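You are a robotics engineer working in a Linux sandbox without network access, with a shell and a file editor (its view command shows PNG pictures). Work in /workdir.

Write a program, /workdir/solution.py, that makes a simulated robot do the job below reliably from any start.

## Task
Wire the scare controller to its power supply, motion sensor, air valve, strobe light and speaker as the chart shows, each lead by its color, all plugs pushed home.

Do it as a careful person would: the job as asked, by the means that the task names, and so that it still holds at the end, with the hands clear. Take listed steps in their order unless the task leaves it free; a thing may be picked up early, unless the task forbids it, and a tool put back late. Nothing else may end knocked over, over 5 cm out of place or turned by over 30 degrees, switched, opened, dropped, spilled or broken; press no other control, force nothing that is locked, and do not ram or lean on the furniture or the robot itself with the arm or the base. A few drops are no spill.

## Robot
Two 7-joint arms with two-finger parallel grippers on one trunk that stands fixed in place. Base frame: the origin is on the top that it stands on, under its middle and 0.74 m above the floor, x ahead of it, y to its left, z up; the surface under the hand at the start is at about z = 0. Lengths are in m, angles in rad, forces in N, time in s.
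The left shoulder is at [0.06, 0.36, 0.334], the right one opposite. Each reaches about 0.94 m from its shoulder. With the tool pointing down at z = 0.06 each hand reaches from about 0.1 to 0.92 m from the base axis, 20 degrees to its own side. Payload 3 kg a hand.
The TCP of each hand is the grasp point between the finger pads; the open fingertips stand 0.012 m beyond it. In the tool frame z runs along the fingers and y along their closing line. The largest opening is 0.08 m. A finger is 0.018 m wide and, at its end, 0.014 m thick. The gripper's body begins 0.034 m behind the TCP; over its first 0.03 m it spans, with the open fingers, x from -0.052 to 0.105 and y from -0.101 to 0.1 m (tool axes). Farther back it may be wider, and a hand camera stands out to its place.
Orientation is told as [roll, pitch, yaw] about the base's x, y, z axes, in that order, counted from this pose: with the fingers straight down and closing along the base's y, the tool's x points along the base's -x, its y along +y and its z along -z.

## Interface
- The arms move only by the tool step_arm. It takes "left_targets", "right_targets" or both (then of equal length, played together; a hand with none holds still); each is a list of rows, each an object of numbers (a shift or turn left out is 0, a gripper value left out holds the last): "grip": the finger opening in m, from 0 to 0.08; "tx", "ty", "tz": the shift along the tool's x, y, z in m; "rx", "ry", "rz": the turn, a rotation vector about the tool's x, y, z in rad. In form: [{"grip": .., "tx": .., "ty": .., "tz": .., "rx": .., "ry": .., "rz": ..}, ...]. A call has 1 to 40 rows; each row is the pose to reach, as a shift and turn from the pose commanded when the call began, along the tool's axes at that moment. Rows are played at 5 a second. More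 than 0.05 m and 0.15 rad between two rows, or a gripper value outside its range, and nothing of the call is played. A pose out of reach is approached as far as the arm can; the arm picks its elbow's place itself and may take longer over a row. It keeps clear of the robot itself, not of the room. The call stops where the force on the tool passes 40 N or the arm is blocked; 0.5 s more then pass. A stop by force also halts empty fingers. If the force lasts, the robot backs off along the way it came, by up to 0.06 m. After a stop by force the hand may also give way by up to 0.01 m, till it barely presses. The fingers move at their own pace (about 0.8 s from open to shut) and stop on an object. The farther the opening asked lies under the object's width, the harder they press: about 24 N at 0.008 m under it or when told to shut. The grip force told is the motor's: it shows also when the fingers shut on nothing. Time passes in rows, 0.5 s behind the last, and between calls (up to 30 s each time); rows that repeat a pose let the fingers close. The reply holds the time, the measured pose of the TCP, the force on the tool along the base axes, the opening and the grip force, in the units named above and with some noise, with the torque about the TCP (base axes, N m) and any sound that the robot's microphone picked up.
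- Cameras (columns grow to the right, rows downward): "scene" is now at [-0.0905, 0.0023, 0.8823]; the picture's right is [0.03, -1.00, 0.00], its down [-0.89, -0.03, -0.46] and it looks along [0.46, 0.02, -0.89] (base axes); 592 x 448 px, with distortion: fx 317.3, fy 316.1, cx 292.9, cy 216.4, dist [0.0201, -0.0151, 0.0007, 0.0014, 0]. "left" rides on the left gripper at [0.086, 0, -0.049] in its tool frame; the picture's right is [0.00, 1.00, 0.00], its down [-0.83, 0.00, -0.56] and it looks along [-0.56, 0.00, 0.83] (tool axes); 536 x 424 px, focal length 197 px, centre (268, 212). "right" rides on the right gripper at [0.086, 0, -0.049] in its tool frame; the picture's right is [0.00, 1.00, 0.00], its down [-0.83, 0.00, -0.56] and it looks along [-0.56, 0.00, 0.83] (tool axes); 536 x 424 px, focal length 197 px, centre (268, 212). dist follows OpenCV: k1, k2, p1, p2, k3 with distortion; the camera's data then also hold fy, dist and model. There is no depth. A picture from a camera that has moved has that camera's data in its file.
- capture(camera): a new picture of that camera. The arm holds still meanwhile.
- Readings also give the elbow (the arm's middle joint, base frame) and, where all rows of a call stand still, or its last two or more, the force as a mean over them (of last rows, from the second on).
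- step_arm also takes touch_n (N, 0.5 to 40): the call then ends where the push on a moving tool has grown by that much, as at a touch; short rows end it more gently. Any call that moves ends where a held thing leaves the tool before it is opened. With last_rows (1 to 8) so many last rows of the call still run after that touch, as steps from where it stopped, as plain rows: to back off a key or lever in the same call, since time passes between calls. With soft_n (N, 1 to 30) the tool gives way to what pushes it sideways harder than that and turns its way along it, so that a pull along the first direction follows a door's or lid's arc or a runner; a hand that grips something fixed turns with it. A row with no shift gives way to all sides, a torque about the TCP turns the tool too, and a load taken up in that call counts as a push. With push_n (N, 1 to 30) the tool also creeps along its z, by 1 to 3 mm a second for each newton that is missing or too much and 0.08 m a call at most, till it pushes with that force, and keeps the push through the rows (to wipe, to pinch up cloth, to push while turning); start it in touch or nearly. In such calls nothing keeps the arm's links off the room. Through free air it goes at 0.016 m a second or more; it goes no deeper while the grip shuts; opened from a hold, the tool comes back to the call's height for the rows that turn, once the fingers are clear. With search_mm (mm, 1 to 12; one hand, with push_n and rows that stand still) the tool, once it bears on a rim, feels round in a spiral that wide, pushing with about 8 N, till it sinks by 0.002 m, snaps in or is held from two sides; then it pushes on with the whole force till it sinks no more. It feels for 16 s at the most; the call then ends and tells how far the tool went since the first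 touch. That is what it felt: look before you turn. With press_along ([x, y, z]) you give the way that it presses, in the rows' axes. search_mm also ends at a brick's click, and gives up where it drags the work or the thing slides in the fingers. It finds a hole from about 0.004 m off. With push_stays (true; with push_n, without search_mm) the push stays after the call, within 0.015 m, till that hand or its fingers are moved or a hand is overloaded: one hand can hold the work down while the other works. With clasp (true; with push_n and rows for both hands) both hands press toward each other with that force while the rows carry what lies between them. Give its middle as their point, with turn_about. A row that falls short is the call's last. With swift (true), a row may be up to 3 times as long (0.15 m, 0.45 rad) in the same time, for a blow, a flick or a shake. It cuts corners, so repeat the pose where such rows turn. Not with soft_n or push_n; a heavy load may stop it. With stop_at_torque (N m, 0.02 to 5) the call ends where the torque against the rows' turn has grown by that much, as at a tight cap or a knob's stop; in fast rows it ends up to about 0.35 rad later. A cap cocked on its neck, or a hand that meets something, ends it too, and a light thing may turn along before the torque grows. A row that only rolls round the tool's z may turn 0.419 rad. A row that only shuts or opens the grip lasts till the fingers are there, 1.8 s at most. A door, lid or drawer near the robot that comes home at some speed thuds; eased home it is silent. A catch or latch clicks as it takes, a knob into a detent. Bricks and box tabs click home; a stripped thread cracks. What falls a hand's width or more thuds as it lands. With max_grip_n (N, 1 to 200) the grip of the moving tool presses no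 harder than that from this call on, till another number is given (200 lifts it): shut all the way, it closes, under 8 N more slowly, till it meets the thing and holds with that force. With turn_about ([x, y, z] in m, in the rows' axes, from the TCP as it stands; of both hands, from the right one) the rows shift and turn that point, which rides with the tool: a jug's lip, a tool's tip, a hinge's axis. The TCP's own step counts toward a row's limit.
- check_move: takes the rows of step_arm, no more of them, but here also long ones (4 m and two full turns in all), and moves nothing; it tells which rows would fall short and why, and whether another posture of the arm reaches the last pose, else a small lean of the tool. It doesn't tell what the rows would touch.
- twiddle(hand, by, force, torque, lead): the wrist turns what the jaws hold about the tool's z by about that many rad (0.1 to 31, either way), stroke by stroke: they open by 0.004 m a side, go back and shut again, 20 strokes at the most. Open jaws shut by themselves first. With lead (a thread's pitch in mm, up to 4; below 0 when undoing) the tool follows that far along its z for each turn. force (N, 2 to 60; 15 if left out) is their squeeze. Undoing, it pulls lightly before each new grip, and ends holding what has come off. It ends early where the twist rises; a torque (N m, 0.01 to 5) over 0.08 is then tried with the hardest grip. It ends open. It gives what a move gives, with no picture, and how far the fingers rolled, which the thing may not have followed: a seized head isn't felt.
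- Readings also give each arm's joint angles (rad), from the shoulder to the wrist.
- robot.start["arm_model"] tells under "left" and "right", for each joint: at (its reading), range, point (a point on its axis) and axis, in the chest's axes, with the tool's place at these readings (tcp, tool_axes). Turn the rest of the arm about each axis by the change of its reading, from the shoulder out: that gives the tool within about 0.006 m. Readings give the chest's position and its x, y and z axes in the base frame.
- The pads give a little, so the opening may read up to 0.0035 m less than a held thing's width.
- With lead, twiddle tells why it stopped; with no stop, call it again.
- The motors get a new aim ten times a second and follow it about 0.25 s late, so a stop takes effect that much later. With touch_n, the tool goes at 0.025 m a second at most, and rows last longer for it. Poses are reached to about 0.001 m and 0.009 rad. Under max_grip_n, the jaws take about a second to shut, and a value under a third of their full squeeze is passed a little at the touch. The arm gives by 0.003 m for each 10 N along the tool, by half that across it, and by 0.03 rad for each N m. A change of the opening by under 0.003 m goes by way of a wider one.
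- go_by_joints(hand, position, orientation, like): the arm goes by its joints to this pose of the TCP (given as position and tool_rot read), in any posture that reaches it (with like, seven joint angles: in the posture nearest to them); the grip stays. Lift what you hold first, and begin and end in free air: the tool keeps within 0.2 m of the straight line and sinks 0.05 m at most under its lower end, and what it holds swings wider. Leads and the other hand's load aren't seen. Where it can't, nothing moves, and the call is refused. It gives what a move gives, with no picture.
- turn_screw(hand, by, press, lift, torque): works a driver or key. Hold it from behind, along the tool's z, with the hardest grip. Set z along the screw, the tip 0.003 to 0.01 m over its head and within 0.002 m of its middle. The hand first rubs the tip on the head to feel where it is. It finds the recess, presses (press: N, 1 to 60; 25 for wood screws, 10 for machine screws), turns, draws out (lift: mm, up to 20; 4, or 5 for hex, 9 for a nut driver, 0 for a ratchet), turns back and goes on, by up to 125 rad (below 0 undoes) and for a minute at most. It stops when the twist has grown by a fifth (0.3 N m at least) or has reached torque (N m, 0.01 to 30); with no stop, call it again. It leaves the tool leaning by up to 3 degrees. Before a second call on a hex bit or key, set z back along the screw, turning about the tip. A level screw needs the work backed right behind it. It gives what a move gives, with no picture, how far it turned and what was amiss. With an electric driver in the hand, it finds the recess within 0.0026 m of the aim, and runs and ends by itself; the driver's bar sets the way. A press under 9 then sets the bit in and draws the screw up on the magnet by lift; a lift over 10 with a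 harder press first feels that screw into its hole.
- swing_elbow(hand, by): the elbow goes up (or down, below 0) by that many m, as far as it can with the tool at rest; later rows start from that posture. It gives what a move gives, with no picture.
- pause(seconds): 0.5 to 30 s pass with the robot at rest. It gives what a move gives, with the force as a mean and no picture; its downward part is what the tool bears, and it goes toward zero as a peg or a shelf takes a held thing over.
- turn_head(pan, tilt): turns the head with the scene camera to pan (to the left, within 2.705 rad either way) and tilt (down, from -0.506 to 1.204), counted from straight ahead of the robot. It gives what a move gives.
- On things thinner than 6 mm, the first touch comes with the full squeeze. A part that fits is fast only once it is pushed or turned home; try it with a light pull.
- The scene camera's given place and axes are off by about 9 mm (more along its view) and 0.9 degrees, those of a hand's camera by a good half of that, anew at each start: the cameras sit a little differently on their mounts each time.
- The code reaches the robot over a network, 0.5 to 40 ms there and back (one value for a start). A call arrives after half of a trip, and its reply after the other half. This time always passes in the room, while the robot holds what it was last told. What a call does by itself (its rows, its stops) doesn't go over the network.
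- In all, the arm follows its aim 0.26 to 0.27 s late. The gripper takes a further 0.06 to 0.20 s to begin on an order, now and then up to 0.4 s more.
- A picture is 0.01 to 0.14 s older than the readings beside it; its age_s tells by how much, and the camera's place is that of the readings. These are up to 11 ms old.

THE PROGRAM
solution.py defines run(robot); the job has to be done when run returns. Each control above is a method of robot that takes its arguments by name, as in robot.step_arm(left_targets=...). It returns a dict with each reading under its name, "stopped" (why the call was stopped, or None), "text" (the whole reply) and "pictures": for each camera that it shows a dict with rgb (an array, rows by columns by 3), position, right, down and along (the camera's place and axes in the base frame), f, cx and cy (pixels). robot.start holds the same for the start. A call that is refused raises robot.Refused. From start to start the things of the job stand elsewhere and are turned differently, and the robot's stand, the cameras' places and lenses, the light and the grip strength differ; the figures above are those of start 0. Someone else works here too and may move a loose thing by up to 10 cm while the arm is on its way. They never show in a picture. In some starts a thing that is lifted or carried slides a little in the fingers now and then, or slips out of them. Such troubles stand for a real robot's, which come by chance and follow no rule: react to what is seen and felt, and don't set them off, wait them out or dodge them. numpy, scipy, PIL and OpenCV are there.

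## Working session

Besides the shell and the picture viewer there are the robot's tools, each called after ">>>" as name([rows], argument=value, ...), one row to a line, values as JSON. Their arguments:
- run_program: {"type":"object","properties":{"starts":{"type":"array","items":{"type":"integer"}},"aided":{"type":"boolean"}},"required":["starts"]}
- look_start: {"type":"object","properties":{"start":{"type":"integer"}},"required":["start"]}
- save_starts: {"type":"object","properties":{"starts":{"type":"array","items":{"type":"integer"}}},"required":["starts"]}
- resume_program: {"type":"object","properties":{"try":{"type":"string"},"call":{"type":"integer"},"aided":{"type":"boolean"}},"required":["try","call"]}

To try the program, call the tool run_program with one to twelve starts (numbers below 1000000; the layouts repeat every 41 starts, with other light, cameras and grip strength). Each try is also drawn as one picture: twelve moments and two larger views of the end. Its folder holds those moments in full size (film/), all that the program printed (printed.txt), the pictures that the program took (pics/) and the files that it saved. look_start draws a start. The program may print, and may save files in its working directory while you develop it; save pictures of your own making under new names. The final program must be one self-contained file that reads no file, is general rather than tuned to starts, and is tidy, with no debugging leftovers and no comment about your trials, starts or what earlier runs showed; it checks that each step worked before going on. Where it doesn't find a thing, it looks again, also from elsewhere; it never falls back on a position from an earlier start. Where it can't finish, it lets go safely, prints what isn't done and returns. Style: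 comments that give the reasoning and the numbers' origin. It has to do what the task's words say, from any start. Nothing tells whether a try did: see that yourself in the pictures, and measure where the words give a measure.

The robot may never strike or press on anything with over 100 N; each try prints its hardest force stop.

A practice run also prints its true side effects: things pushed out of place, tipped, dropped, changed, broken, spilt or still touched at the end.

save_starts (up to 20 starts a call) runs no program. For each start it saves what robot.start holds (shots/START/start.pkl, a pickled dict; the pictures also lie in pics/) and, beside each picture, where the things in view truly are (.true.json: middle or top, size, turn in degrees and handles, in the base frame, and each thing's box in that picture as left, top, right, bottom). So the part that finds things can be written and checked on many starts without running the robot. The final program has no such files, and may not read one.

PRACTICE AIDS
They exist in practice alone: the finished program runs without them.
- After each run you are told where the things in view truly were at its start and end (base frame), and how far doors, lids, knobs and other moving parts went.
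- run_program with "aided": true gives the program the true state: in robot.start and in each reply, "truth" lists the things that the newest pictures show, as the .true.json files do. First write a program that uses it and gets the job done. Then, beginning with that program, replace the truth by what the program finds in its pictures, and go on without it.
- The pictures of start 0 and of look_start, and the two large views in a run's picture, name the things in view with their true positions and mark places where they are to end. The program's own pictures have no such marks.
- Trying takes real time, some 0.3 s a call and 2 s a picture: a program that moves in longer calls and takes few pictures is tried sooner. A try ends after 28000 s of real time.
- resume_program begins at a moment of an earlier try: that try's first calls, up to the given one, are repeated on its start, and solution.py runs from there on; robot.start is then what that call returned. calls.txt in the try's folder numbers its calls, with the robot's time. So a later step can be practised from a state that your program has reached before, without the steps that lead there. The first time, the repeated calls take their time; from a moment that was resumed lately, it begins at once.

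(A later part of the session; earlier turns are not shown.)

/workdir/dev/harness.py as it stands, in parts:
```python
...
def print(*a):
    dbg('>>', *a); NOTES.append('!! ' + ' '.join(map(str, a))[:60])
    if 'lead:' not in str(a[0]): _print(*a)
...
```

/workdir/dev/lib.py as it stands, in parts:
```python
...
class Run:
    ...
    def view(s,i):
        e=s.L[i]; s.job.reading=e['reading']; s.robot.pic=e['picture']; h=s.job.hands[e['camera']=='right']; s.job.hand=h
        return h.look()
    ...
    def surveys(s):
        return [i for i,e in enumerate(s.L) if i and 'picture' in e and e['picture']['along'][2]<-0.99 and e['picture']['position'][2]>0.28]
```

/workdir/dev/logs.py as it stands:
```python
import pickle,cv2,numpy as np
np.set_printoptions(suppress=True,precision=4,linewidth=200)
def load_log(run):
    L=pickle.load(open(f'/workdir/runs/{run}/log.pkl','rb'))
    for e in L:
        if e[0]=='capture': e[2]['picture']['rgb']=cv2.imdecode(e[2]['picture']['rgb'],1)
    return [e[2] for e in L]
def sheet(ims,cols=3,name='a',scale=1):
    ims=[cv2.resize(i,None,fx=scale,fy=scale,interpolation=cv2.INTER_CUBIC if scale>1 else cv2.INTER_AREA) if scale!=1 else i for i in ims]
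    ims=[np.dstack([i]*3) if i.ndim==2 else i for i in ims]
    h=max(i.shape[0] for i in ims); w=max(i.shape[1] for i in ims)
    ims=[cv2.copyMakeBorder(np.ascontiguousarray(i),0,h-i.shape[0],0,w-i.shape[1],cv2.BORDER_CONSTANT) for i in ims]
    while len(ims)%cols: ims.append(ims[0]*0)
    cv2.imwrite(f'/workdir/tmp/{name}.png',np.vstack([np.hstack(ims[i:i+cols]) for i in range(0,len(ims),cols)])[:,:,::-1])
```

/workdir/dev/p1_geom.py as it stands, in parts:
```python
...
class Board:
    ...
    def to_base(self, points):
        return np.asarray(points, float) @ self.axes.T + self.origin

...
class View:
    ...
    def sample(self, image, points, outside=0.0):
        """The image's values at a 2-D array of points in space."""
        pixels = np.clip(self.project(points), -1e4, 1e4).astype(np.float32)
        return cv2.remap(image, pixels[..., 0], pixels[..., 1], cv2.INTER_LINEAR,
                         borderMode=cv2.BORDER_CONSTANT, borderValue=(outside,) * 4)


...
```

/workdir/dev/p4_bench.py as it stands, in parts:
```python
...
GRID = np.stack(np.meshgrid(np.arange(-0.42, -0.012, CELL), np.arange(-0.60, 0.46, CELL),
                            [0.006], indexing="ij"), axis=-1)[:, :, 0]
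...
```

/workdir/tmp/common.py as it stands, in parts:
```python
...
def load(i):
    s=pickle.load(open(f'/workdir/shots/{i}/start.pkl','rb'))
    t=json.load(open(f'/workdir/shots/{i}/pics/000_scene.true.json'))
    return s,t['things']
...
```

```bash
cd /workdir/runs; for r in 012_*; do echo "== $r"; cat $r/printed.txt | cut -c1-1800; done; ls 012_start0/../; sed -n 1,140p 012_start3/log.txt | cut -c1-260
```

```text
== 012_start0
Sockets still empty: [3]
blue 8 along left move; blue 8 across left in; searched [ 0.1381  0.3112 -0.3939] True; blue 5 along right move; blue 5 across right in; searched [-1.3444  0.4116 -2.377 ] True; yellow 1 along right move; yellow 1 across right in; searched [0.7925 0.1106 0.6987] True; black 0 across right in; red 7 across left in; searched [-0.2827 -0.0894  0.1838] True; red 6 across right in; green 9 across left in; searched [ 0.2493  0.3114 -0.5757] True; green 4 across right in; searched [-0.8025 -0.9891 -0.2775] True; yellow 2 across left in; searched [0.268  0.5104 0.3908] True; black 3 across left in; slipped; searched [ 5.0476  1.4938 -5.4498] False; searched [ 4.2463 -6.2871  0.0502] False; !! black lead: the plug did not go in; !! Sockets still empty: [3]
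calls 380 checks 13 real s 1233 clock 603.7
== 012_start16
Sockets still empty: [0, 8, 9]
yellow 1 across right in; searched [ 1.4045  0.0978 -0.628 ] True; yellow 2 along left move; !! yellow lead: a pose is out of reach; yellow 2 across left in; searched [0.9913 0.0996 0.2654] True; blue 5 across right in; searched [-0.0124 -0.0002  1.3372] True; green 4 across right in; searched [ 1.1837  0.1991 -1.3542] True; green 9 across left move; green 9 across left move; green 9 along left move; !! green lead: the arm can't make that move; green 9 across left move; green 9 across right in; !! green lead: the arm can't make that move; green 9 reversed right move; green 9 reversed right move; green 9 across right in; !! green lead: the arm can't make that move; green 9 reversed right move; green 9 reversed right move; green 9 reversed right move; green 9 across right in; !! green lead: the arm can't make that move; black 0 across left in; searched [14.3319 -6.0005  1.4621] False; slipped; !! black lead: a pose is out of reach; black 3 across left in; slipped; searched [-0.6164  0.2428  0.6112] True; red 7 along left move; red 7 across left in; searched [ 0.5458  0.0993 -0.0271] True; red 6 across right in; searched [ 0.8093 -0.1007 -0.2897] True; blue 8 across right in; !! blue lead: the fingers shut to 0.0028 m; !! Sockets still empty: [0, 8, 9]
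calls 466 checks 23 real s 1185 clock 718.0
== 012_start20
Sockets still empty: []
blue 5 along right move; blue 5 across right in; searched [ 0.3996 -0.179   0.0216] True; blue 8 along left move; blue 8 across left in; searched [ 0.15    0.5217 -0.8117] True; yellow 1 along right move; yellow 1 across right in; searched [ 1.5263  0.1212 -0.5999] True; yellow 2 across left in; searched [0.6113 0.4215 0.1025] True; black 3 across left in; searched [ 1.7258  0.3217 -1.0974] True; black 0 across right in; searched [ 1.0125 -0.0079 -0.5997] True; green 9 across left in; green 4 along right move; !! green lead: the fingers shut to 0.0003 m; green 4 across right in; red 7 across left in; searched [0.6527 0.0213 0.0724] True; red 6 along right move; red 6 across right in; slipped; searched [ 0.6166 -0.916  -0.4721] True; !! Sockets still empty: []
calls 377 checks 15 real s 941 clock 564.3
== 012_start24
Sockets still empty: []
yellow 1 along right move; yellow 1 across right in; slipped; searched [ 1.0052 -0.5467  0.8111] True; yellow 2 across left in; searched [ 4.7833 -0.3559  1.3145] False; searched [ 0.3833 -0.4559  0.1145] True; blue 8 along left move; blue 8 across left in; searched [-0.6808 -0.3564  0.2372] True; blue 5 cable left move; blue 5 reversed left move; blue 5 across left in; searched [ 0.3448 -0.4565 -0.0245] True; green 9 across left in; slipped; searched [ 0.3942 -0.2435 -1.0303] True; green 4 cable left move; green 4 across right in; slipped; searched [10.9515 -5.2562 -3.8863] False; slipped; searched [ 6.6931 -0.3079  5.3831] False; !! green lead: the plug did not go in; green 4 along right move; green 4 across right in; red 6 across right in; searched [-0.1141 -0.3562 -2.1548] True; red 7 along left move; !! red lead: the arm can't make that move; red 7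 cable left move; red 7 across left in; searched [ 0.003  -0.5569 -0.197 ] True; black 0 along right move; black 0 across right in; black 3 across left in; slipped; searched [ 1.2453 -0.0065  6.357 ] False; searched [-2.9563 -0.4551  2.957 ] True; !! Sockets still empty: []
calls 489 checks 20 real s 1263 clock 760.8
== 012_start3
Sockets still empty: []
yellow 1 across right in; searched [ 0.4602  0.0821 -0.1008] True; yellow 2 cable right move; blue 8 along left move; blue 8 across left in; searched [ 0.831   0.0822 -0.154 ] True; blue 5 cable left move; blue 5 across left in; yellow 2 across left in; searched [ 0.0999  0.0822 -0.1328] True; red 7 along left move; !! red lead: the arm can't make that move; red 6 across right in; searched [-0.0895 -0.0178 -0.9224] True; red 7 cable left move; red 7 across left in; green 9 across left in; green 4 across right in; slipped; searched [ 0.9004 -0.1138 -0.9399] True; black 0 across right in; searched [-1.4372 -0.0177  0.7407] True; black 3 across left in; !! Sockets still empty: []
calls 362 checks 15 real s 925 clock 534.5
== 012_start5
Sockets still empty: [1, 2]
yellow 2 along left move; !! yellow lead: the fingers shut to 0.0000 m; red 7 along left move; red 7 across left in; red 6 along right move; red 6 across right in; searched [-0.5115 -0.2691 -0.115 ] True; blue 8 along left move; blue 8 across left in; searched [-0.1541 -0.066   0.3856] True; blue 5 along left move; blue 5 across right in; green 9 across left in; searched [-0.4821 -0.2679 -0.4115] True; green 4 across right in; searched [-0.9539 -0.1693 -0.6621] True; black 0 across right in; black 3 across left in; slipped; searched [2.6796 0.6215 3.2718] False; !! Sockets still empty: [1, 2]
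calls 363 checks 13 real s 835 clock 545.1
004_start0
005_start0
006_start0
007_start14
008_start14
009_start16
009_start20
009_start24
009_start3
010_start0
011_start0
011_start20
011_start5
012_start0
012_start16
012_start20
012_start24
012_start3
012_start5
013_start16
014_start18
015_start18
    #1 l t=2.3 [0.4997, 0.33, 0.55] [-0.002, -0.002, -0.004] F [-1.7, 0.4, 0.1] w 0.0801    J [0.091, -0.34, -0.019, 1.873, -0.003, 1.609, 0.07]
    #2 r t=3.9 [0.4995, -0.3295, 0.5503] [0.0, -0.002, 0.0] F [0.2, -0.8, -0.2] w 0.08    J [0.037, -0.342, 0.026, 1.873, 0.009, 1.609, 0.061]
    #3 l t=6.4 [0.4206, 0.0602, 0.3006] [-0.002, -0.002, 0.002] F [0.0, -0.3, 0.2] w 0.0801    J [0.663, -0.199, 0.03, 2.381, 0.009, 0.958, 0.688]
    #4 l t=8.2 [0.434, 0.0328, 0.2393] [0.002, -0.702, 0.01] F [-0.7, -0.1, 0.0] w 0.0801    
    #5 picture 1 left
    #6 l t=10.3 [0.3831, 0.0333, 0.1506] [0.002, -0.199, 0.007] F [0.0, 0.3, -0.2] w 0.0801    
    #7 picture 2 left
sockets [2, 3, 4, 5, 6] [0.4506 0.0454 0.    ] 0.008093206286287138 [-0.0022 -0.7519  0.735   0.472   0.7199  0.7378] 0.029787175874901095
    #8 l t=13.0 [0.4213, 0.0066, 0.1153] [0.0, -0.342, 0.709] F [0.4, -0.8, 0.4] w 0.0801    
    #9 picture 3 left
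sockets [0, 1, 2, 3, 4, 5, 6] [0.4513 0.0451 0.    ] 0.006085986907301584 [-0.4103 -1.1379  1.2576 -3.7423  1.1829  2.4922] 0.03724785459414193
    #10 l t=16.0 [0.3521, 0.0431, 0.1102] [0.001, 0.197, 0.007] F [0.7, -1.4, -0.4] w 0.0801    
    #11 picture 4 left
sockets [1, 3, 4, 5, 7] [0.451 0.045 0.   ] -0.0009547609230809174 [ 0.7433 -1.3146  0.933  -3.3701 -4.6983  6.7895] 0.04565999511036978
    #12 l t=19.0 [0.4211, 0.085, 0.1139] [0.0, -0.347, -0.702] F [-0.1, 0.0, -0.6] w 0.0801    
    #13 picture 5 left
sockets [2, 3, 4, 5, 6, 7, 9] [0.451  0.0451 0.    ] 0.000508412440528916 [ 0.9976 -1.1412  0.7681 -2.7067 -5.2799  6.0513] 0.0680650108443217
    #14 l t=22.0 [0.4103, -0.1951, 0.1076] [-0.002, -0.302, 0.0] F [0.0, 0.7, 0.8] w 0.0801    
    #15 picture 6 left
sockets [5, 6, 7, 8, 9] [0.451 0.045 0.   ] -0.0006430478440672869 [ 1.0413 -1.1295  0.7667 -2.6808 -5.6203  6.7858] 0.08124658096808446
    #16 l t=23.2 [0.4115, -0.1944, 0.162] [-0.002, -0.302, 0.0] F [0.9, 0.4, -0.1] w 0.0801    
    #17 l t=25.9 [0.4202, 0.0594, 0.2996] [0.002, 0.0, 0.0] F [-0.7, 0.6, -0.6] w 0.0801    J [0.682, -0.195, 0.014, 2.379, 0.002, 0.96, 0.695]
    #18 l t=27.6 [0.5001, 0.3298, 0.5502] [0.0, -0.002, 0.0] F [-0.3, 0.6, -0.5] w 0.0801    J [0.066, -0.34, 0.002, 1.871, 0.002, 1.609, 0.068]
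    #19 r t=29.3 [0.42, -0.0598, 0.2997] [-0.002, 0.0, 0.0] F [0.3, -1.5, 0.0] w 0.08    J [0.66, -0.195, 0.035, 2.379, 0.005, 0.96, 0.691]
    #20 r t=31.5 [0.3986, 0.0445, 0.1508] [0.0, -0.199, 0.003] F [-0.6, -0.3, 0.2] w 0.08    
    #21 picture 7 right
sockets [2, 3, 4, 5, 6] [0.451  0.0451 0.    ] -0.0006741306329201763 [-3.1847 -2.5117 -4.9702  1.3647 -0.3251 -3.9694] 0.07125353123383604
    #22 r t=34.1 [0.4235, 0.0857, 0.1158] [0.0, -0.347, -0.7] F [-1.1, 0.3, -0.3] w 0.08    
    #23 picture 8 right
sockets [2, 3, 4, 5, 6, 7, 9] [0.451  0.0451 0.    ] -0.0006827160935688432 [-2.4976 -2.2894 -5.0314  2.9887 -2.4558 -4.4629] 0.07754240063817974
    #24 r t=37.1 [0.3511, 0.0459, 0.1085] [-0.002, 0.197, -0.005] F [0.3, 0.6, 0.0] w 0.08    
    #25 picture 9 right
sockets [1, 2, 3, 4, 5, 7] [0.4509 0.0451 0.    ] -0.000795261728914462 [-2.7043 -2.5593 -5.0819  1.4438 -1.5368 -3.1122] 0.09003567755495112
    #26 r t=40.1 [0.4202, 0.0042, 0.1154] [0.0, -0.351, 0.698] F [-0.3, 0.3, 0.1] w 0.08    
    #27 picture 10 right
sockets [0, 1, 2, 3, 4, 5, 6] [0.4508 0.0451 0.    ] -0.00026220479742719154 [-3.0469 -2.2498 -5.3803  3.8785 -1.0114 -4.6902] 0.11941060096533818
    #28 r t=42.7 [0.41, 0.2263, 0.1113] [0.002, -0.296, -0.002] F [-0.3, -0.3, -0.1] w 0.08    
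    #29 picture 11 right
sockets [0, 1, 2, 3, 4] [0.4507 0.0451 0.    ] -0.0001141910074460567 [-3.1165 -2.3903 -5.2472  3.1631 -0.7216 -4.7639] 0.09617140338585273
    #30 r t=44.0 [0.4097, 0.2265, 0.1582] [0.002, -0.296, -0.002] F [0.2, 0.5, 0.3] w 0.08    
    #31 r t=45.7 [0.4208, 0.1755, 0.2199] [0.005, 0.593, 0.005] F [0.0, -0.3, -0.4] w 0.08    J [0.55, 0.691, 0.403, 1.412, 0.211, 1.457, 0.848]
    #32 r t=46.9 [0.4208, 0.1756, 0.2197] [-0.005, 0.595, -0.002] F [0.1, -0.2, 0.5] w 0.08    
    #33 picture 12 right
    #34 r t=49.7 [0.42, -0.178, 0.22] [0.002, 0.595, 0.0] F [-0.7, 0.4, -0.1] w 0.08    
    #35 picture 13 right
option yellow 1 [0.3323 0.2755 0.0069] 102 m0.80 c0.00 (np.float64(0.0), 'across', 'right', None)
option yellow 2 [ 0.4303 -0.1868  0.007 ] -86 m0.78 c0.00 (np.float64(5.55), 'cable', 'right', array([-0.2593, -0.0755,  0.0125,  2.9816,  0.    ,  0.    ]))
== step 49.7 yellow 1 across right in 0.0
Grasp(hand=<<run_path>.Hand object at 0x7f264d7aaad0>, kind='across', turn=0.0, lean=0.26, opening=0.028, low=0.0015, aside=0.0, cost=0.0) 1.7795570989974099 0.0
    #37 r t=55.5 [0.3349, 0.2766, 0.105] [0.004, -0.257, 1.773] F [-0.3, 0.9, -0.7] w 0.0278    
    #38 picture 14 right
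aim 1 [0.3314 0.2746 0.0074] [101.6479   0.0497] m0.90 c0.00 ERR [-1.2  1.3  0.4] tilt 90/90 yaw 11.0
    #39 r t=57.0 [0.3319, 0.2718, 0.0475] [-0.007, -0.26, 1.775] F [-0.2, 0.6, 0.0] w 0.0278    
    #40 picture 15 right
aim 2 [0.3311 0.2754 0.0065] [101.0818   0.0385] m0.78 c0.00 ERR [-0.3  1.4 -0.5] tilt 90/90 yaw 11.0
    #41 r t=57.9 [0.331, 0.2733, 0.0339] [0.002, -0.264, 1.773] F [0.4, -0.2, -0.2] w 0.0278    
    #42 r t=60.0 [0.3311, 0.2729, 0.0145] [0.005, -0.255, 1.754] F [-0.1, 0.1, -0.5] w 0.0278 {'touch_n': 4.0}   
    #43 r t=61.1 [0.3311, 0.2729, 0.0145] [0.005, -0.255, 1.754] F [-0.1, 0.7, 0.3] w 0.0133    
    #44 r t=62.5 [0.3328, 0.2575, 0.1034] [0.0, -0.258, 1.763] F [0.4, -0.1, -1.0] w 0.0133    
    #45 r t=66.5 [0.3416, 0.2151, 0.1058] [-0.002, 0.501, 0.0] F [0.5, -1.1, -0.7] w 0.0134    
    #46 picture 16 right
held [-0.0005 -0.0005  0.0079] 14.574548986376454 prior ERR [-0.4  0.1  0. ] tilt 47/133 yaw -180.0 seen ERR [-0.3  0.3 -0.8] tilt 47/137 yaw -180.0 m0.91
    #47 r t=69.3 [0.4031, 0.215, 0.05] [-0.004, -0.255, 0.0] F [-0.8, -0.4, -0.7] w 0.0134    
    #48 r t=70.0 [0.4132, 0.2154, 0.0504] [0.005, -0.255, -0.003] F [0.0, -0.6, 0.5] w 0.0134    
    #49 r t=72.3 [0.4248, 0.2148, 0.0494] [0.007, -0.257, -0.002] F [2.0, 0.8, 0.2] w 0.0134 {'touch_n': 5.0} stopped in row 8 (right hand): the force on the tool changed by as much as was asked; the commanded pose now l  
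pushed [8.4602 0.2821 0.0992] False
    #50 r t=77.6 [0.4328, 0.215, 0.0496] [-0.019, -0.243, 0.005] F [0.0, 0.6, 0.3] w 0.0133 {'push_n': 15.0, 'search_mm': 6.0} stopped in row 5 (right hand): it sank and bears again, or is held from two sides; the commanded pose is now t the right tool went si
== searched [ 0.4602  0.0821 -0.1008] True
    #51 r t=78.6 [0.4328, 0.215, 0.0495] [-0.019, -0.243, 0.005] F [1.2, 0.5, 1.2] w 0.0253    
    #52 r t=79.7 [0.4334, 0.2143, 0.1206] [-0.019, -0.243, 0.005] F [-0.3, -0.4, -0.7] w 0.0253    
    #53 r t=80.5 [0.4336, 0.2162, 0.1594] [-0.019, -0.243, 0.005] F [-0.3, -0.2, -0.2] w 0.0253    
    #54 r t=82.2 [0.4209, 0.1747, 0.2202] [-0.002, 0.593, -0.005] F [0.4, -0.2, 0.1] w 0.0253    J [0.552, 0.691, 0.4, 1.41, 0.211, 1.461, 0.855]
    #55 r t=83.3 [0.421, 0.1748, 0.2199] [-0.002, 0.595, 0.0] F [0.2, -0.2, 0.8] w 0.0794    
    #56 picture 17 right
    #57 r t=86.1 [0.4204, -0.1747, 0.2191] [0.005, 0.593, 0.003] F [-0.4, 0.2, -0.2] w 0.0794    
    #58 picture 18 right
option yellow 2 [ 0.4148 -0.1517  0.007 ] -63 m0.79 c0.00 (np.float64(2.34), 'cable', 'right', array([0.2466, 0.0862, 0.0125, 2.1863, 0.    , 0.    ]))
== step 86.1 yellow 2 cable right move 2.34
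Grasp(hand=<<run_path>.Hand object at 0x7f264d7aaad0>, kind='cable', turn=3.141592653589793, lean=0.0, opening=0.02, low=0.0005, aside=0.0, cost=np.float64(1.2632468629996683)) 2.194705188764207 0.0
    #60 r t=92.5 [0.3398, -0.0157, 0.1016] [0.002, 0.0, 2.197] F [0.5, 0.8, -0.3] w 0.0196    
    #61 picture 19 right
    #62 r t=93.9 [0.3382, -0.0163, 0.0451] [0.004, 0.0, 2.197] F [-0.5, 0.1, -0.1] w 0.0196    
    #63 picture 20 right
    #64 r t=94.9 [0.338, -0.0138, 0.0297] [-0.005, 0.0, 2.192] F [-0.3, 0.1, 0.7] w 0.0196    
    #65 r t=97.1 [0.3387, -0.0164, 0.0122] [-0.002, 0.0, 2.192] F [0.0, -0.2, 0.4] w 0.0196 {'touch_n': 4.0} stopped in row 7 (right hand): the force on the tool changed by as much as was asked; the commanded pose now l  
    #66 r t=98.2 [0.3387, -0.0164, 0.0122] [-0.002, 0.0, 2.19] F [1.2, 0.3, 0.1] w 0.003    
    #67 r t=100.8 [0.246, 0.0852, 0.0244] [-0.003, 0.0, 2.192] F [-0.5, -0.6, 0.5] w 0.003    
    #68 r t=102.4 [0.2472, 0.0868, 0.016] [0.0, -0.002, 2.187] F [-0.1, -1.2, 1.3] w 0.003 {'touch_n': 4.0} stopped in row 4 (right hand): the force on the tool changed by as much as was asked; the commanded pose now l  
    #69 r t=103.5 [0.2471, 0.0868, 0.0162] [0.005, 0.005, 2.187] F [-1.0, -0.5, 1.2] w 0.0198    
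    #70 r t=104.9 [0.2467, 0.0867, 0.1207] [0.004, 0.004, 2.185] F [0.2, -0.2, -0.1] w 0.02    
    #71 r t=105.6 [0.2463, 0.0854, 0.1605] [0.005, 0.004, 2.187] F [0.4, -0.4, -0.2] w 0.02    
    #72 r t=108.8 [0.4207, 0.1746, 0.2198] [-0.002, 0.595, -0.003] F [0.9, -0.4, 0.3] w 0.02    J [0.553, 0.691, 0.396, 1.41, 0.213, 1.463, 0.853]
    #73 r t=110.4 [0.4206, 0.1754, 0.2206] [-0.002, 0.595, 0.0] F [0.2, -0.1, -0.5] w 0.0799    
    #74 picture 21 right
    #75 r t=113.2 [0.4249, -0.1761, 0.221] [0.002, 0.595, 0.001] F [-0.5, -0.6, -1.0] w 0.0799    
    #76 picture 22 right
option yellow 2 [0.4433 0.2211 0.0072] 0 m0.74 c0.00 None
option blue 5 [0.4209 0.141  0.007 ] 85 m0.82 c0.00 (np.float64(3.23), 'along', 'right', array([ 0.3157,  0.3205,  0.0219, -0.0799,  0.33  ,  0.    ]))
option blue 8 [ 0.3553 -0.3284  0.0069] -98 m0.83 c0.00 (np.float64(1.34), 'along', 'left', array([ 0.3193, -0.3097,  0.0226, -0.1363,  0.09  ,  0.    ]))
== step 113.2 blue 8 along left move 1.34
Grasp(hand=<<run_path>.Hand object at 0x7f264d7f57f0>, kind='along', turn=1.5707963267948966, lean=0.09, opening=0.04, low=0.0015, aside=0.0, cost=0.318) -0.13627104624297992 0.0
    #77 r t=116.8 [0.5, -0.3309, 0.5508] [0.005, -0.005, -0.002] F [0.4, -0.4, -0.2] w 0.0799    J [0.061, -0.344, 0.002, 1.874, 0.005, 1.604, 0.065]
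    #78 l t=119.3 [0.4201, 0.0602, 0.3001] [0.002, 0.0, 0.0] F [0.4, 0.8, -0.4] w 0.0801    J [0.663, -0.197, 0.031, 2.381, 0.005, 0.96, 0.689]
    #80 l t=122.5 [0.3528, -0.3283, 0.113] [-0.004, -0.089, -0.134] F [-0.7, 1.1, -0.7] w 0.0403    
    #81 picture 23 left
aim 1 [ 0.3546 -0.3283  0.0076] [-97.6646  -0.2098] m0.92 c0.00 ERR [ 0.3 -0.3  0.6] tilt 90/90 yaw -8.0
    #82 l t=123.9 [0.3543, -0.329, 0.0543] [0.004, -0.094, -0.134] F [-0.4, 0.1, 0.1] w 0.0403    
    #83 picture 24 left
aim 2 [ 0.3548 -0.3283  0.0074] [-96.5539  -1.3257] m0.92 c0.00 ERR [ 0.3 -0.1  0.4] tilt 90/91 yaw -8.0
    #84 l t=124.8 [0.3534, -0.3274, 0.0401] [0.002, -0.086, -0.117] F [-0.1, 0.0, 0.0] w 0.0403    
    #85 l t=126.7 [0.3536, -0.3285, 0.0247] [-0.007, -0.094, -0.117] F [0.1, -0.2, -0.3] w 0.0403 {'touch_n': 4.0}   
    #86 l t=127.9 [0.3536, -0.3285, 0.0247] [-0.007, -0.094, -0.117] F [-0.4, -0.5, 1.3] w 0.029    
    #87 l t=129.6 [0.3192, -0.3094, 0.0343] [0.004, -0.089, -0.134] F [-0.5, 0.2, 1.0] w 0.029    
    #88 l t=131.0 [0.3191, -0.3103, 0.0243] [-0.005, -0.089, -0.133] F [-0.4, 0.1, 3.0] w 0.029 {'touch_n': 4.0}   
    #89 l t=132.4 [0.3196, -0.3098, 0.0232] [-0.005, -0.089, -0.133] F [0.9, 0.1, 0.1] w 0.0396    
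    #90 l t=133.8 [0.3183, -0.309, 0.1205] [0.0, -0.091, -0.135] F [-1.0, -0.3, 0.6] w 0.0396    
    #91 l t=134.5 [0.3195, -0.3101, 0.1583] [0.0, -0.091, -0.136] F [-0.5, 0.2, -0.3] w 0.0396    
    #92 l t=136.2 [0.421, -0.1742, 0.2205] [-0.005, 0.591, -0.002] F [0.2, -0.4, -0.3] w 0.0396    J [0.546, 0.686, 0.405, 1.419, 0.209, 1.454, 0.85]
    #93 l t=137.3 [0.421, -0.1752, 0.2191] [0.009, 0.601, 0.005] F [-0.1, -0.2, -0.2] w 0.0801    
    #94 picture 25 left
    #95 l t=140.1 [0.4207, 0.1736, 0.2205] [-0.005, 0.59, -0.002] F [-0.7, -1.0, 0.0] w 0.0801    
    #96 picture 26 left
option blue 5 [0.4225 0.1496 0.007 ] 90 m0.84 c0.00 (np.float64(1.87), 'along', 'right', array([ 0.3157,  0.3201,  0.0219, -0.0043,  0.33  ,  0.    ]))
option blue 8 [ 0.3192 -0.3109  0.0069] -99 m0.84 c0.00 (np.float64(0.07), 'across', 'left', None)
== step 140.1 blue 8 across left in 0.07
Grasp(hand=<<run_path>.Hand object at 0x7f264d7f57f0>, kind='across', turn=0.0, lean=0.26, opening=0.028, low=0.0015, aside=0.0, cost=0.0) -1.7267916371848884 -0.0
    #98 l t=146.0 [0.3185, -0.307, 0.1012] [-0.002, -0.26, -1.724] F [-0.3, 0.1, -0.6] w 0.0279    
    #99 picture 27 left
aim 1 [ 0.3195 -0.3099  0.0075] [-99.9358  -0.2001] m0.92 c0.00 ERR [-1.2  0.3  0.5] tilt 90/90 yaw -7.0
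    #100 l t=147.5 [0.3204, -0.3079, 0.0498] [0.005, -0.257, -1.751] F [0.6, -0.2, -0.4] w 0.0279    
    #101 picture 28 left
aim 2 [ 0.3195 -0.3102  0.0074] [-99.4635  -1.2125] m0.91 c0.00 ERR [-0.9  0.3  0.4] tilt 90/91 yaw -7.0
    #102 l t=148.5 [0.3188, -0.3083, 0.0339] [0.0, -0.264, -1.737] F [0.1, 0.9, -0.8] w 0.0279    
    #103 l t=150.6 [0.3201, -0.3074, 0.0157] [0.0, -0.255, -1.735] F [-0.4, 0.5, 1.0] w 0.0279 {'touch_n': 4.0}   
    #104 l t=151.6 [0.3202, -0.3074, 0.0156] [0.0, -0.255, -1.737] F [-0.7, -0.6, 0.5] w 0.0136    
    #105 l t=153.1 [0.3225, -0.2929, 0.104] [0.0, -0.255, -1.735] F [-0.2, -0.4, 0.2] w 0.0136    
    #106 l t=157.0 [0.3419, -0.2177, 0.1056] [-0.007, 0.504, -0.004] F [-0.3, -0.6, -0.7] w 0.0136    
    #107 picture 29 left
held [-0.0007 -0.0002  0.0087] 15.822942668937161 prior ERR [-0.9  0.2  0. ] tilt 47/135 yaw -2.0 seen ERR [-0.8  0.3  0.8] tilt 47/134 yaw -2.0 m0.97
    #108 l t=159.7 [0.4019, -0.2181, 0.0498] [0.004, -0.277, 0.0] F [-0.3, -0.2, 0.4] w 0.0136    
```

View /workdir/runs/012_start3/film.png

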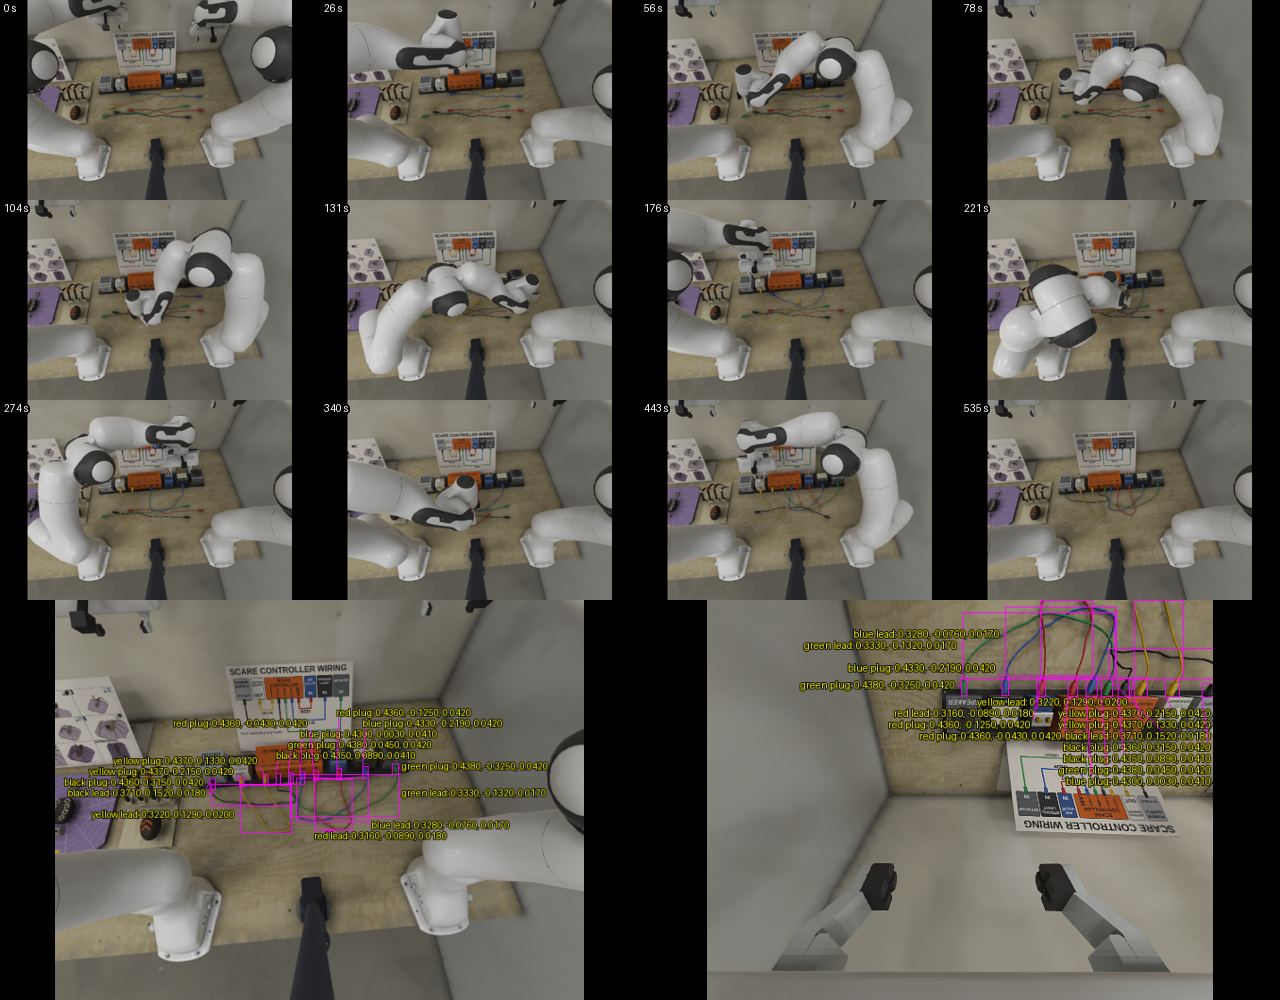

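```bash
cd /workdir/dev; cat > t19.py <<'E'
from lib import *
r=Run(sys.argv[1]); S=r.surveys(); print(S)
ims=[]
for a,b in list(zip(S[::2],S[1::2])):
    vs=[r.view(a),r.view(b)]
    pts=r.board.to_base(GRID)
    sl=np.array([np.linalg.norm(pts-v.position,axis=2) for v in vs]).argmin(0)
    im=np.where(sl[...,None]==0,vs[0].sample(vs[0].rgb,pts),vs[1].sample(vs[1].rgb,pts))
    ims.append(im[::-1,::-1][:160,30:500])
sheet(ims,3)
E
python3 t19.py 012_start24
```

```text
[16, 17, 20, 21, 25, 26, 31, 32, 35, 36, 40, 41, 44, 45, 48, 49, 53, 54, 58, 59, 62, 63, 68, 69, 72, 73, 77, 78, 82, 83, 84, 85, 88, 89, 93, 94, 97, 98, 102, 103, 108, 109]
```

View /workdir/tmp/a.png

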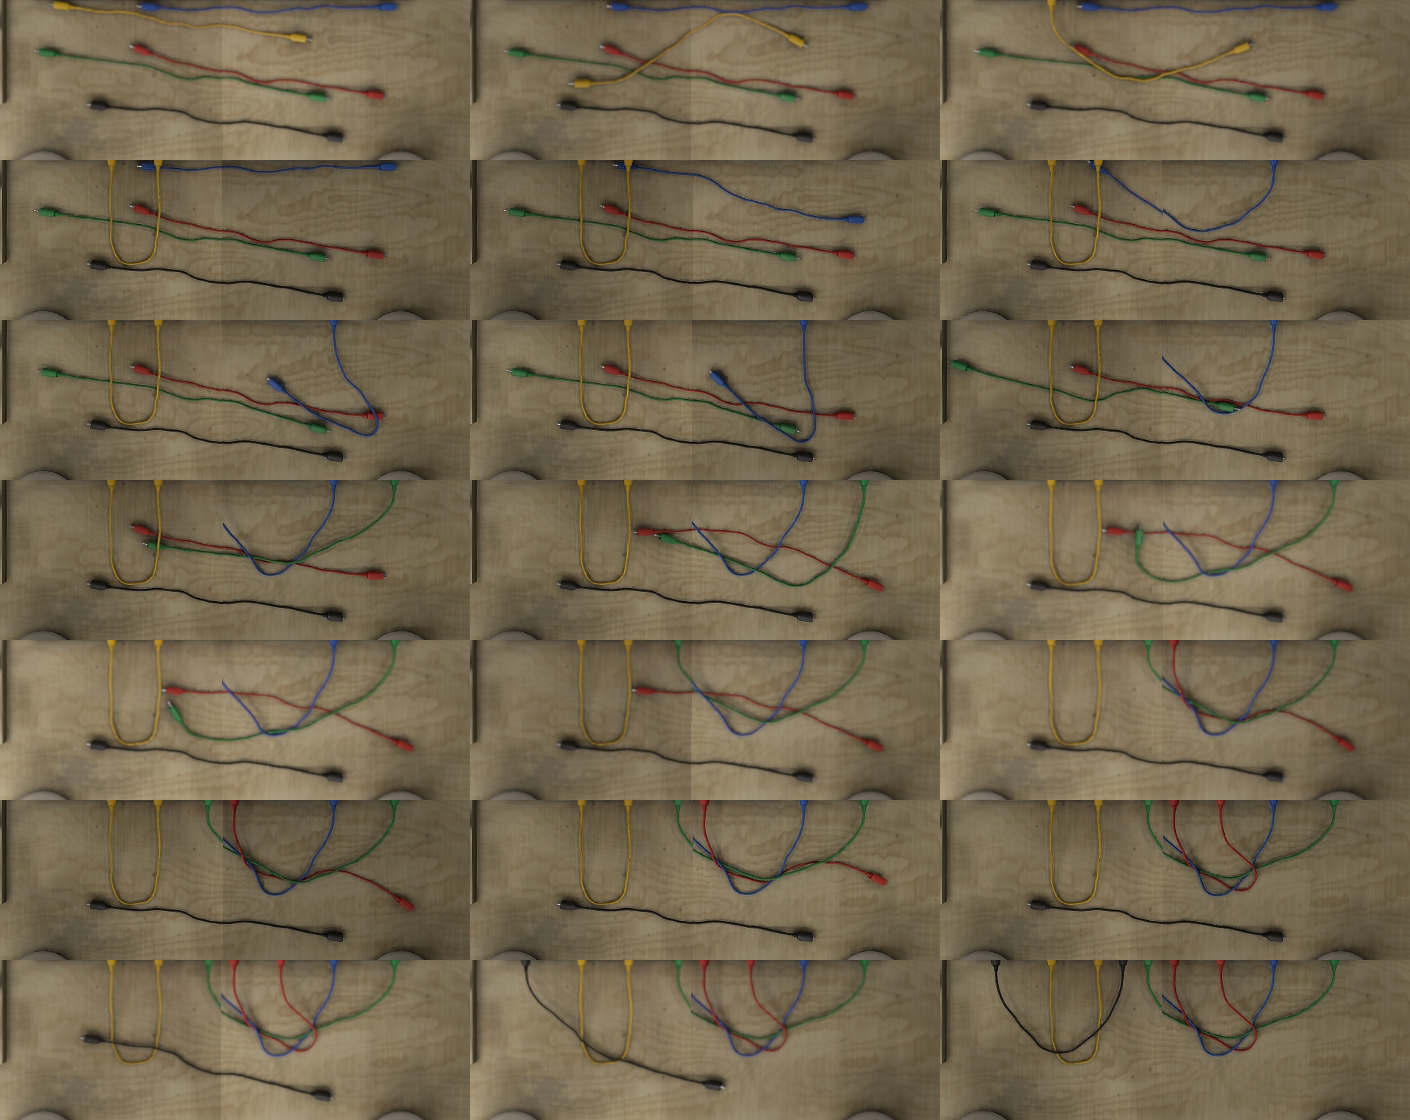

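```bash
cd /workdir/dev; cat t15.py; echo; cat t17.py | head -40; grep -l -i "125" ../runs/*/printed.txt; grep -h -E "stopped in.*(force on the tool passed|blocked|arm)" ../runs/*/log.txt | cut -c1-250 | head; python3 - <<'E'
import json,glob,numpy as np
ys=[]
for s in range(40):
    f=glob.glob(f'/workdir/shots/{s}/pics/*scene*.true.json') or glob.glob(f'/workdir/shots/{s}/**/*scene*.true.json',recursive=True)
    T=json.load(open(f[0]))
    T=T if isinstance(T,list) else T.get('things',T)
    if s==0: print([t['name'] for t in T])
    c=[t for t in T if 'controller' in t['name']]
    ys.append((s,c[0].get('centre',c[0].get('top'))[1] if c else None))
print(sorted(ys,key=lambda a:a[1] or 0))
E
```

```text
from logs import *
import re,sys
sys.path.insert(0,'.')
exec(open('all.py').read())
ims=[]
for r in (0,3,5,16,20,24):
    L=load_log(f'012_start{r}'); txt=open(f'/workdir/runs/012_start{r}/log.txt').read().split('\n'); step=''
    for i,l in enumerate(txt):
        if l.startswith('== step'): step=l
        if l.startswith('held') and 'black' in step:
            k=int(re.search(r'picture (\d+)',txt[i-1]).group(1)); rgb=L[k]['picture']['rgb']
            sh=colour_shares(rgb)['black']
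            c=np.s_[225:345,218:318]
            ims.append(np.vstack([np.clip(rgb[c]*1.6,0,255).astype(np.uint8),np.dstack([np.uint8(sh[c]*255)]*3)]))
sheet(ims,8,'a',2)

from lib import *
res=collections.defaultdict(list)
for r in (0,3,5,16,20,24):
    R=Run(f'012_start{r}'); S=R.surveys()
    for i,j in list(zip(S[::2],S[1::2]))[1::2]:
        V=[R.view(i),R.view(j)]; G={**R.gaps(i),**R.gaps(j)}
        for k in range(10):
            v=min(V,key=lambda v:abs(v.position[1]-R.board.socket(k)[1]))
            home=Plug(COL[k],R.board.socket(k)-0.015*heading(R.board.yaw),R.board.axes)
            p=fit_plug([v],home,(0.004,0.001,0.0003,0.2,0.02,0.05))
            g=(home.centre-p.centre)[0]
            if k in G:
                res[k].append(((g-G[k])*1000,p.match))
                if G[k]>0.0015 or abs(g-G[k])>0.0015: print(r,i,k,'true',round(G[k]*1000),'seen %.1f m%.2f'%(g*1000,p.match))
            elif p.match>0.3: print(r,i,k,'EMPTY',round(g*1000,1),p.match)
for k in sorted(res):
    a=np.array(res[k]); print(k,COL[k],len(a),'err %.2f sd %.2f  min %.1f max %.1f match min %.2f med %.2f'%(a[:,0].mean(),a[:,0].std(),a[:,0].min(),a[:,0].max(),a[:,1].min(),np.median(a[:,1])))
../runs/005_start0/printed.txt
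../runs/006_start0/printed.txt
../runs/012_start20/printed.txt
    #265 l t=463.6 [0.4412, 0.1358, 0.0437] [-0.004, -0.068, 0.012] F [-0.7, 0.4, 0.9] w 0.0137 {'push_n': 18.0, 'search_mm': 6.0, 'press_along': [-0.9983745530801471, -0.001381844617423978, 0.056976681787116776]} stopped in row 5 (left hand): the fo
    #337 r t=595.1 [0.4274, 0.216, 0.0448] [0.002, -0.054, -0.004] F [-0.2, -0.6, -0.4] w 0.014  stopped in row 8 (right hand): the force on the tool passed its limit at 40 N (the readings are from after the stops so far: 2, the hardest at 40 N
>> yellow lead: stopped in row 8 (right hand): the force on the tool passed its limit at 40 N (the readings are from after the stop); the commanded pose is now the measured one
    #417 r t=736.6 [0.4693, -0.2869, 0.4194] [0.0, 0.227, 0.002] F [0.9, 0.7, -0.6] w 0.0802  stopped in row 7 (right hand): the arm was blocked (forearm on something outside); the commanded pose is now t the right forearm leant on something, up to 3
>> red lead: stopped in row 7 (right hand): the arm was blocked (forearm on something outside); the commanded pose is now the measured one
    #422 r t=746.6 [0.4513, -0.1409, 0.4345] [0.005, -0.007, 0.007] F [1.2, -0.9, 0.2] w 0.0802  stopped in row 13 (right hand): the arm was blocked (forearm on something outside); the commanded pose is now  the right forearm leant on something, up t
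>> red lead: stopped in row 13 (right hand): the arm was blocked (forearm on something outside); the commanded pose is now the measured one
    #427 r t=756.9 [0.4469, -0.1258, 0.4285] [0.002, -0.01, 0.014] F [0.2, -0.4, 0.5] w 0.0802  stopped in row 12 (right hand): the arm was blocked (forearm on something outside); the commanded pose is now  the right forearm leant on something, up to
>> red lead: stopped in row 12 (right hand): the arm was blocked (forearm on something outside); the commanded pose is now the measured one
    #439 r t=775.6 [0.2927, -0.3378, 0.0208] [-0.002, -0.401, 3.028] F [-0.3, 0.5, 0.1] w 0.0402 {'touch_n': 4.0} stopped in row 7 (right hand): the force on the tool changed by as much as was asked; the commanded pose now l hardest press of base, tr
['yellow lead', 'yellow plug', 'yellow plug', 'black lead', 'black plug', 'black plug', 'green lead', 'green plug', 'green plug', 'blue lead', 'blue plug', 'blue plug', 'red lead', 'red plug', 'red plug', 'wiring chart']
[(0, None), (1, None), (2, None), (3, None), (4, None), (5, None), (6, None), (7, None), (8, None), (9, None), (10, None), (11, None), (12, None), (13, None), (14, None), (15, None), (16, None), (17, None), (18, None), (19, None), (20, None), (21, None), (22, None), (23, None), (24, None), (25, None), (26, None), (27, None), (28, None), (29, None), (30, None), (31, None), (32, None), (33, None), (34, None), (35, None), (36, None), (37, None), (38, None), (39, None)]
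```

```bash
cd /workdir/dev; grep -H "forearm on" ../runs/*/log.txt | cut -c1-420 | head -8; python3 - <<'E'
import json,glob,numpy as np
ys=[]
for s in range(40):
    f=glob.glob(f'/workdir/shots/{s}/**/*scene*.true.json',recursive=True)
    T=json.load(open(f[0]))
    T=T if isinstance(T,list) else T.get('things',T)
    c=[t for t in T if 'chart' in t['name']]
    ys.append((s,c[0].get('centre',c[0].get('top'))[1] if c else None))
print(sorted(ys,key=lambda a:a[1] or 0))
E
for r in ../runs/0{09,10,11,12}*; do echo $r $(grep '^sockets' $r/log.txt | tail -1 | cut -d']' -f2); done
python3 - <<'E'
import pickle,glob,numpy as np
for f in sorted(glob.glob('/workdir/runs/*/log.pkl')):
    L=pickle.load(open(f,'rb'))
    e=np.array([x[2]['reading']['right_elbow'] for x in L[1:]]) if len(L)>1 else None
    if e is not None: print(f, e[:,1].min(), e[e[:,1].argmin()])
E
```

```text
../runs/010_start0/log.txt:    #417 r t=736.6 [0.4693, -0.2869, 0.4194] [0.0, 0.227, 0.002] F [0.9, 0.7, -0.6] w 0.0802  stopped in row 7 (right hand): the arm was blocked (forearm on something outside); the commanded pose is now t the right forearm leant on something, up to 38 N stops so far: 3, the hardest at 40 N
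../runs/010_start0/log.txt:>> red lead: stopped in row 7 (right hand): the arm was blocked (forearm on something outside); the commanded pose is now the measured one
../runs/010_start0/log.txt:    #422 r t=746.6 [0.4513, -0.1409, 0.4345] [0.005, -0.007, 0.007] F [1.2, -0.9, 0.2] w 0.0802  stopped in row 13 (right hand): the arm was blocked (forearm on something outside); the commanded pose is now  the right forearm leant on something, up to 111 N hardest press of base, trunk or arm so far: 69 N stops so far: 4, the hardest at 40 N
../runs/010_start0/log.txt:>> red lead: stopped in row 13 (right hand): the arm was blocked (forearm on something outside); the commanded pose is now the measured one
../runs/010_start0/log.txt:    #427 r t=756.9 [0.4469, -0.1258, 0.4285] [0.002, -0.01, 0.014] F [0.2, -0.4, 0.5] w 0.0802  stopped in row 12 (right hand): the arm was blocked (forearm on something outside); the commanded pose is now  the right forearm leant on something, up to 125 N hardest press of base, trunk or arm so far: 81 N stops so far: 5, the hardest at 40 N
../runs/010_start0/log.txt:>> red lead: stopped in row 12 (right hand): the arm was blocked (forearm on something outside); the commanded pose is now the measured one
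[(12, -0.107), (37, -0.107), (16, -0.093), (9, -0.09), (33, -0.087), (31, -0.075), (19, -0.073), (29, -0.071), (2, -0.064), (18, -0.059), (34, -0.056), (8, -0.037), (25, -0.012), (39, -0.012), (32, -0.009), (17, -0.007), (0, -0.006), (7, None), (11, None), (15, None), (27, None), (30, None), (35, None), (36, None), (28, 0.003), (26, 0.006), (3, 0.016), (24, 0.016), (38, 0.03), (6, 0.031), (23, 0.032), (5, 0.033), (22, 0.036), (10, 0.039), (14, 0.04), (4, 0.055), (13, 0.092), (21, 0.096), (1, 0.109), (20, 0.139)]
../runs/009_start16
../runs/009_start20
../runs/009_start24
../runs/009_start3
../runs/010_start0 [0.4511 0.0452 0.
../runs/011_start0 [0.4511 0.045 0.
../runs/011_start20 [0.4512 0.0951 0.
../runs/011_start5 [0.4506 0.0447 0.
../runs/012_start0 [0.4511 0.045 0.
../runs/012_start16 [ 0.4513 -0.0552 0.
../runs/012_start20 [0.4512 0.0951 0.
../runs/012_start24 [0.4507 0.0445 0.
../runs/012_start3 [0.4507 0.0451 0.
../runs/012_start5 [0.4506 0.0447 0.
/workdir/runs/009_start16/log.pkl -0.3603 [ 0.0332 -0.3603  0.659 ]
/workdir/runs/009_start20/log.pkl -0.3815 [ 0.0354 -0.3815  0.6568]
/workdir/runs/009_start24/log.pkl -0.3797 [ 0.0311 -0.3797  0.6584]
/workdir/runs/009_start3/log.pkl -0.3763 [ 0.0347 -0.3763  0.6571]
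/workdir/runs/012_start0/log.pkl -0.3643 [ 0.0329 -0.3643  0.6595]
/workdir/runs/012_start16/log.pkl -0.3635 [ 0.0338 -0.3635  0.6598]
/workdir/runs/012_start20/log.pkl -0.3627 [ 0.0322 -0.3627  0.6574]
/workdir/runs/012_start24/log.pkl -0.3655 [ 0.0308 -0.3655  0.6624]
/workdir/runs/012_start3/log.pkl -0.3641 [ 0.0292 -0.3641  0.6595]
/workdir/runs/012_start5/log.pkl -0.3619 [ 0.0324 -0.3619  0.6619]grep: ../runs/009_start16/log.txt: No such file or directory
grep: ../runs/009_start20/log.txt: No such file or directory
grep: ../runs/009_start24/log.txt: No such file or directory
grep: ../runs/009_start3/log.txt: No such file or directory
```

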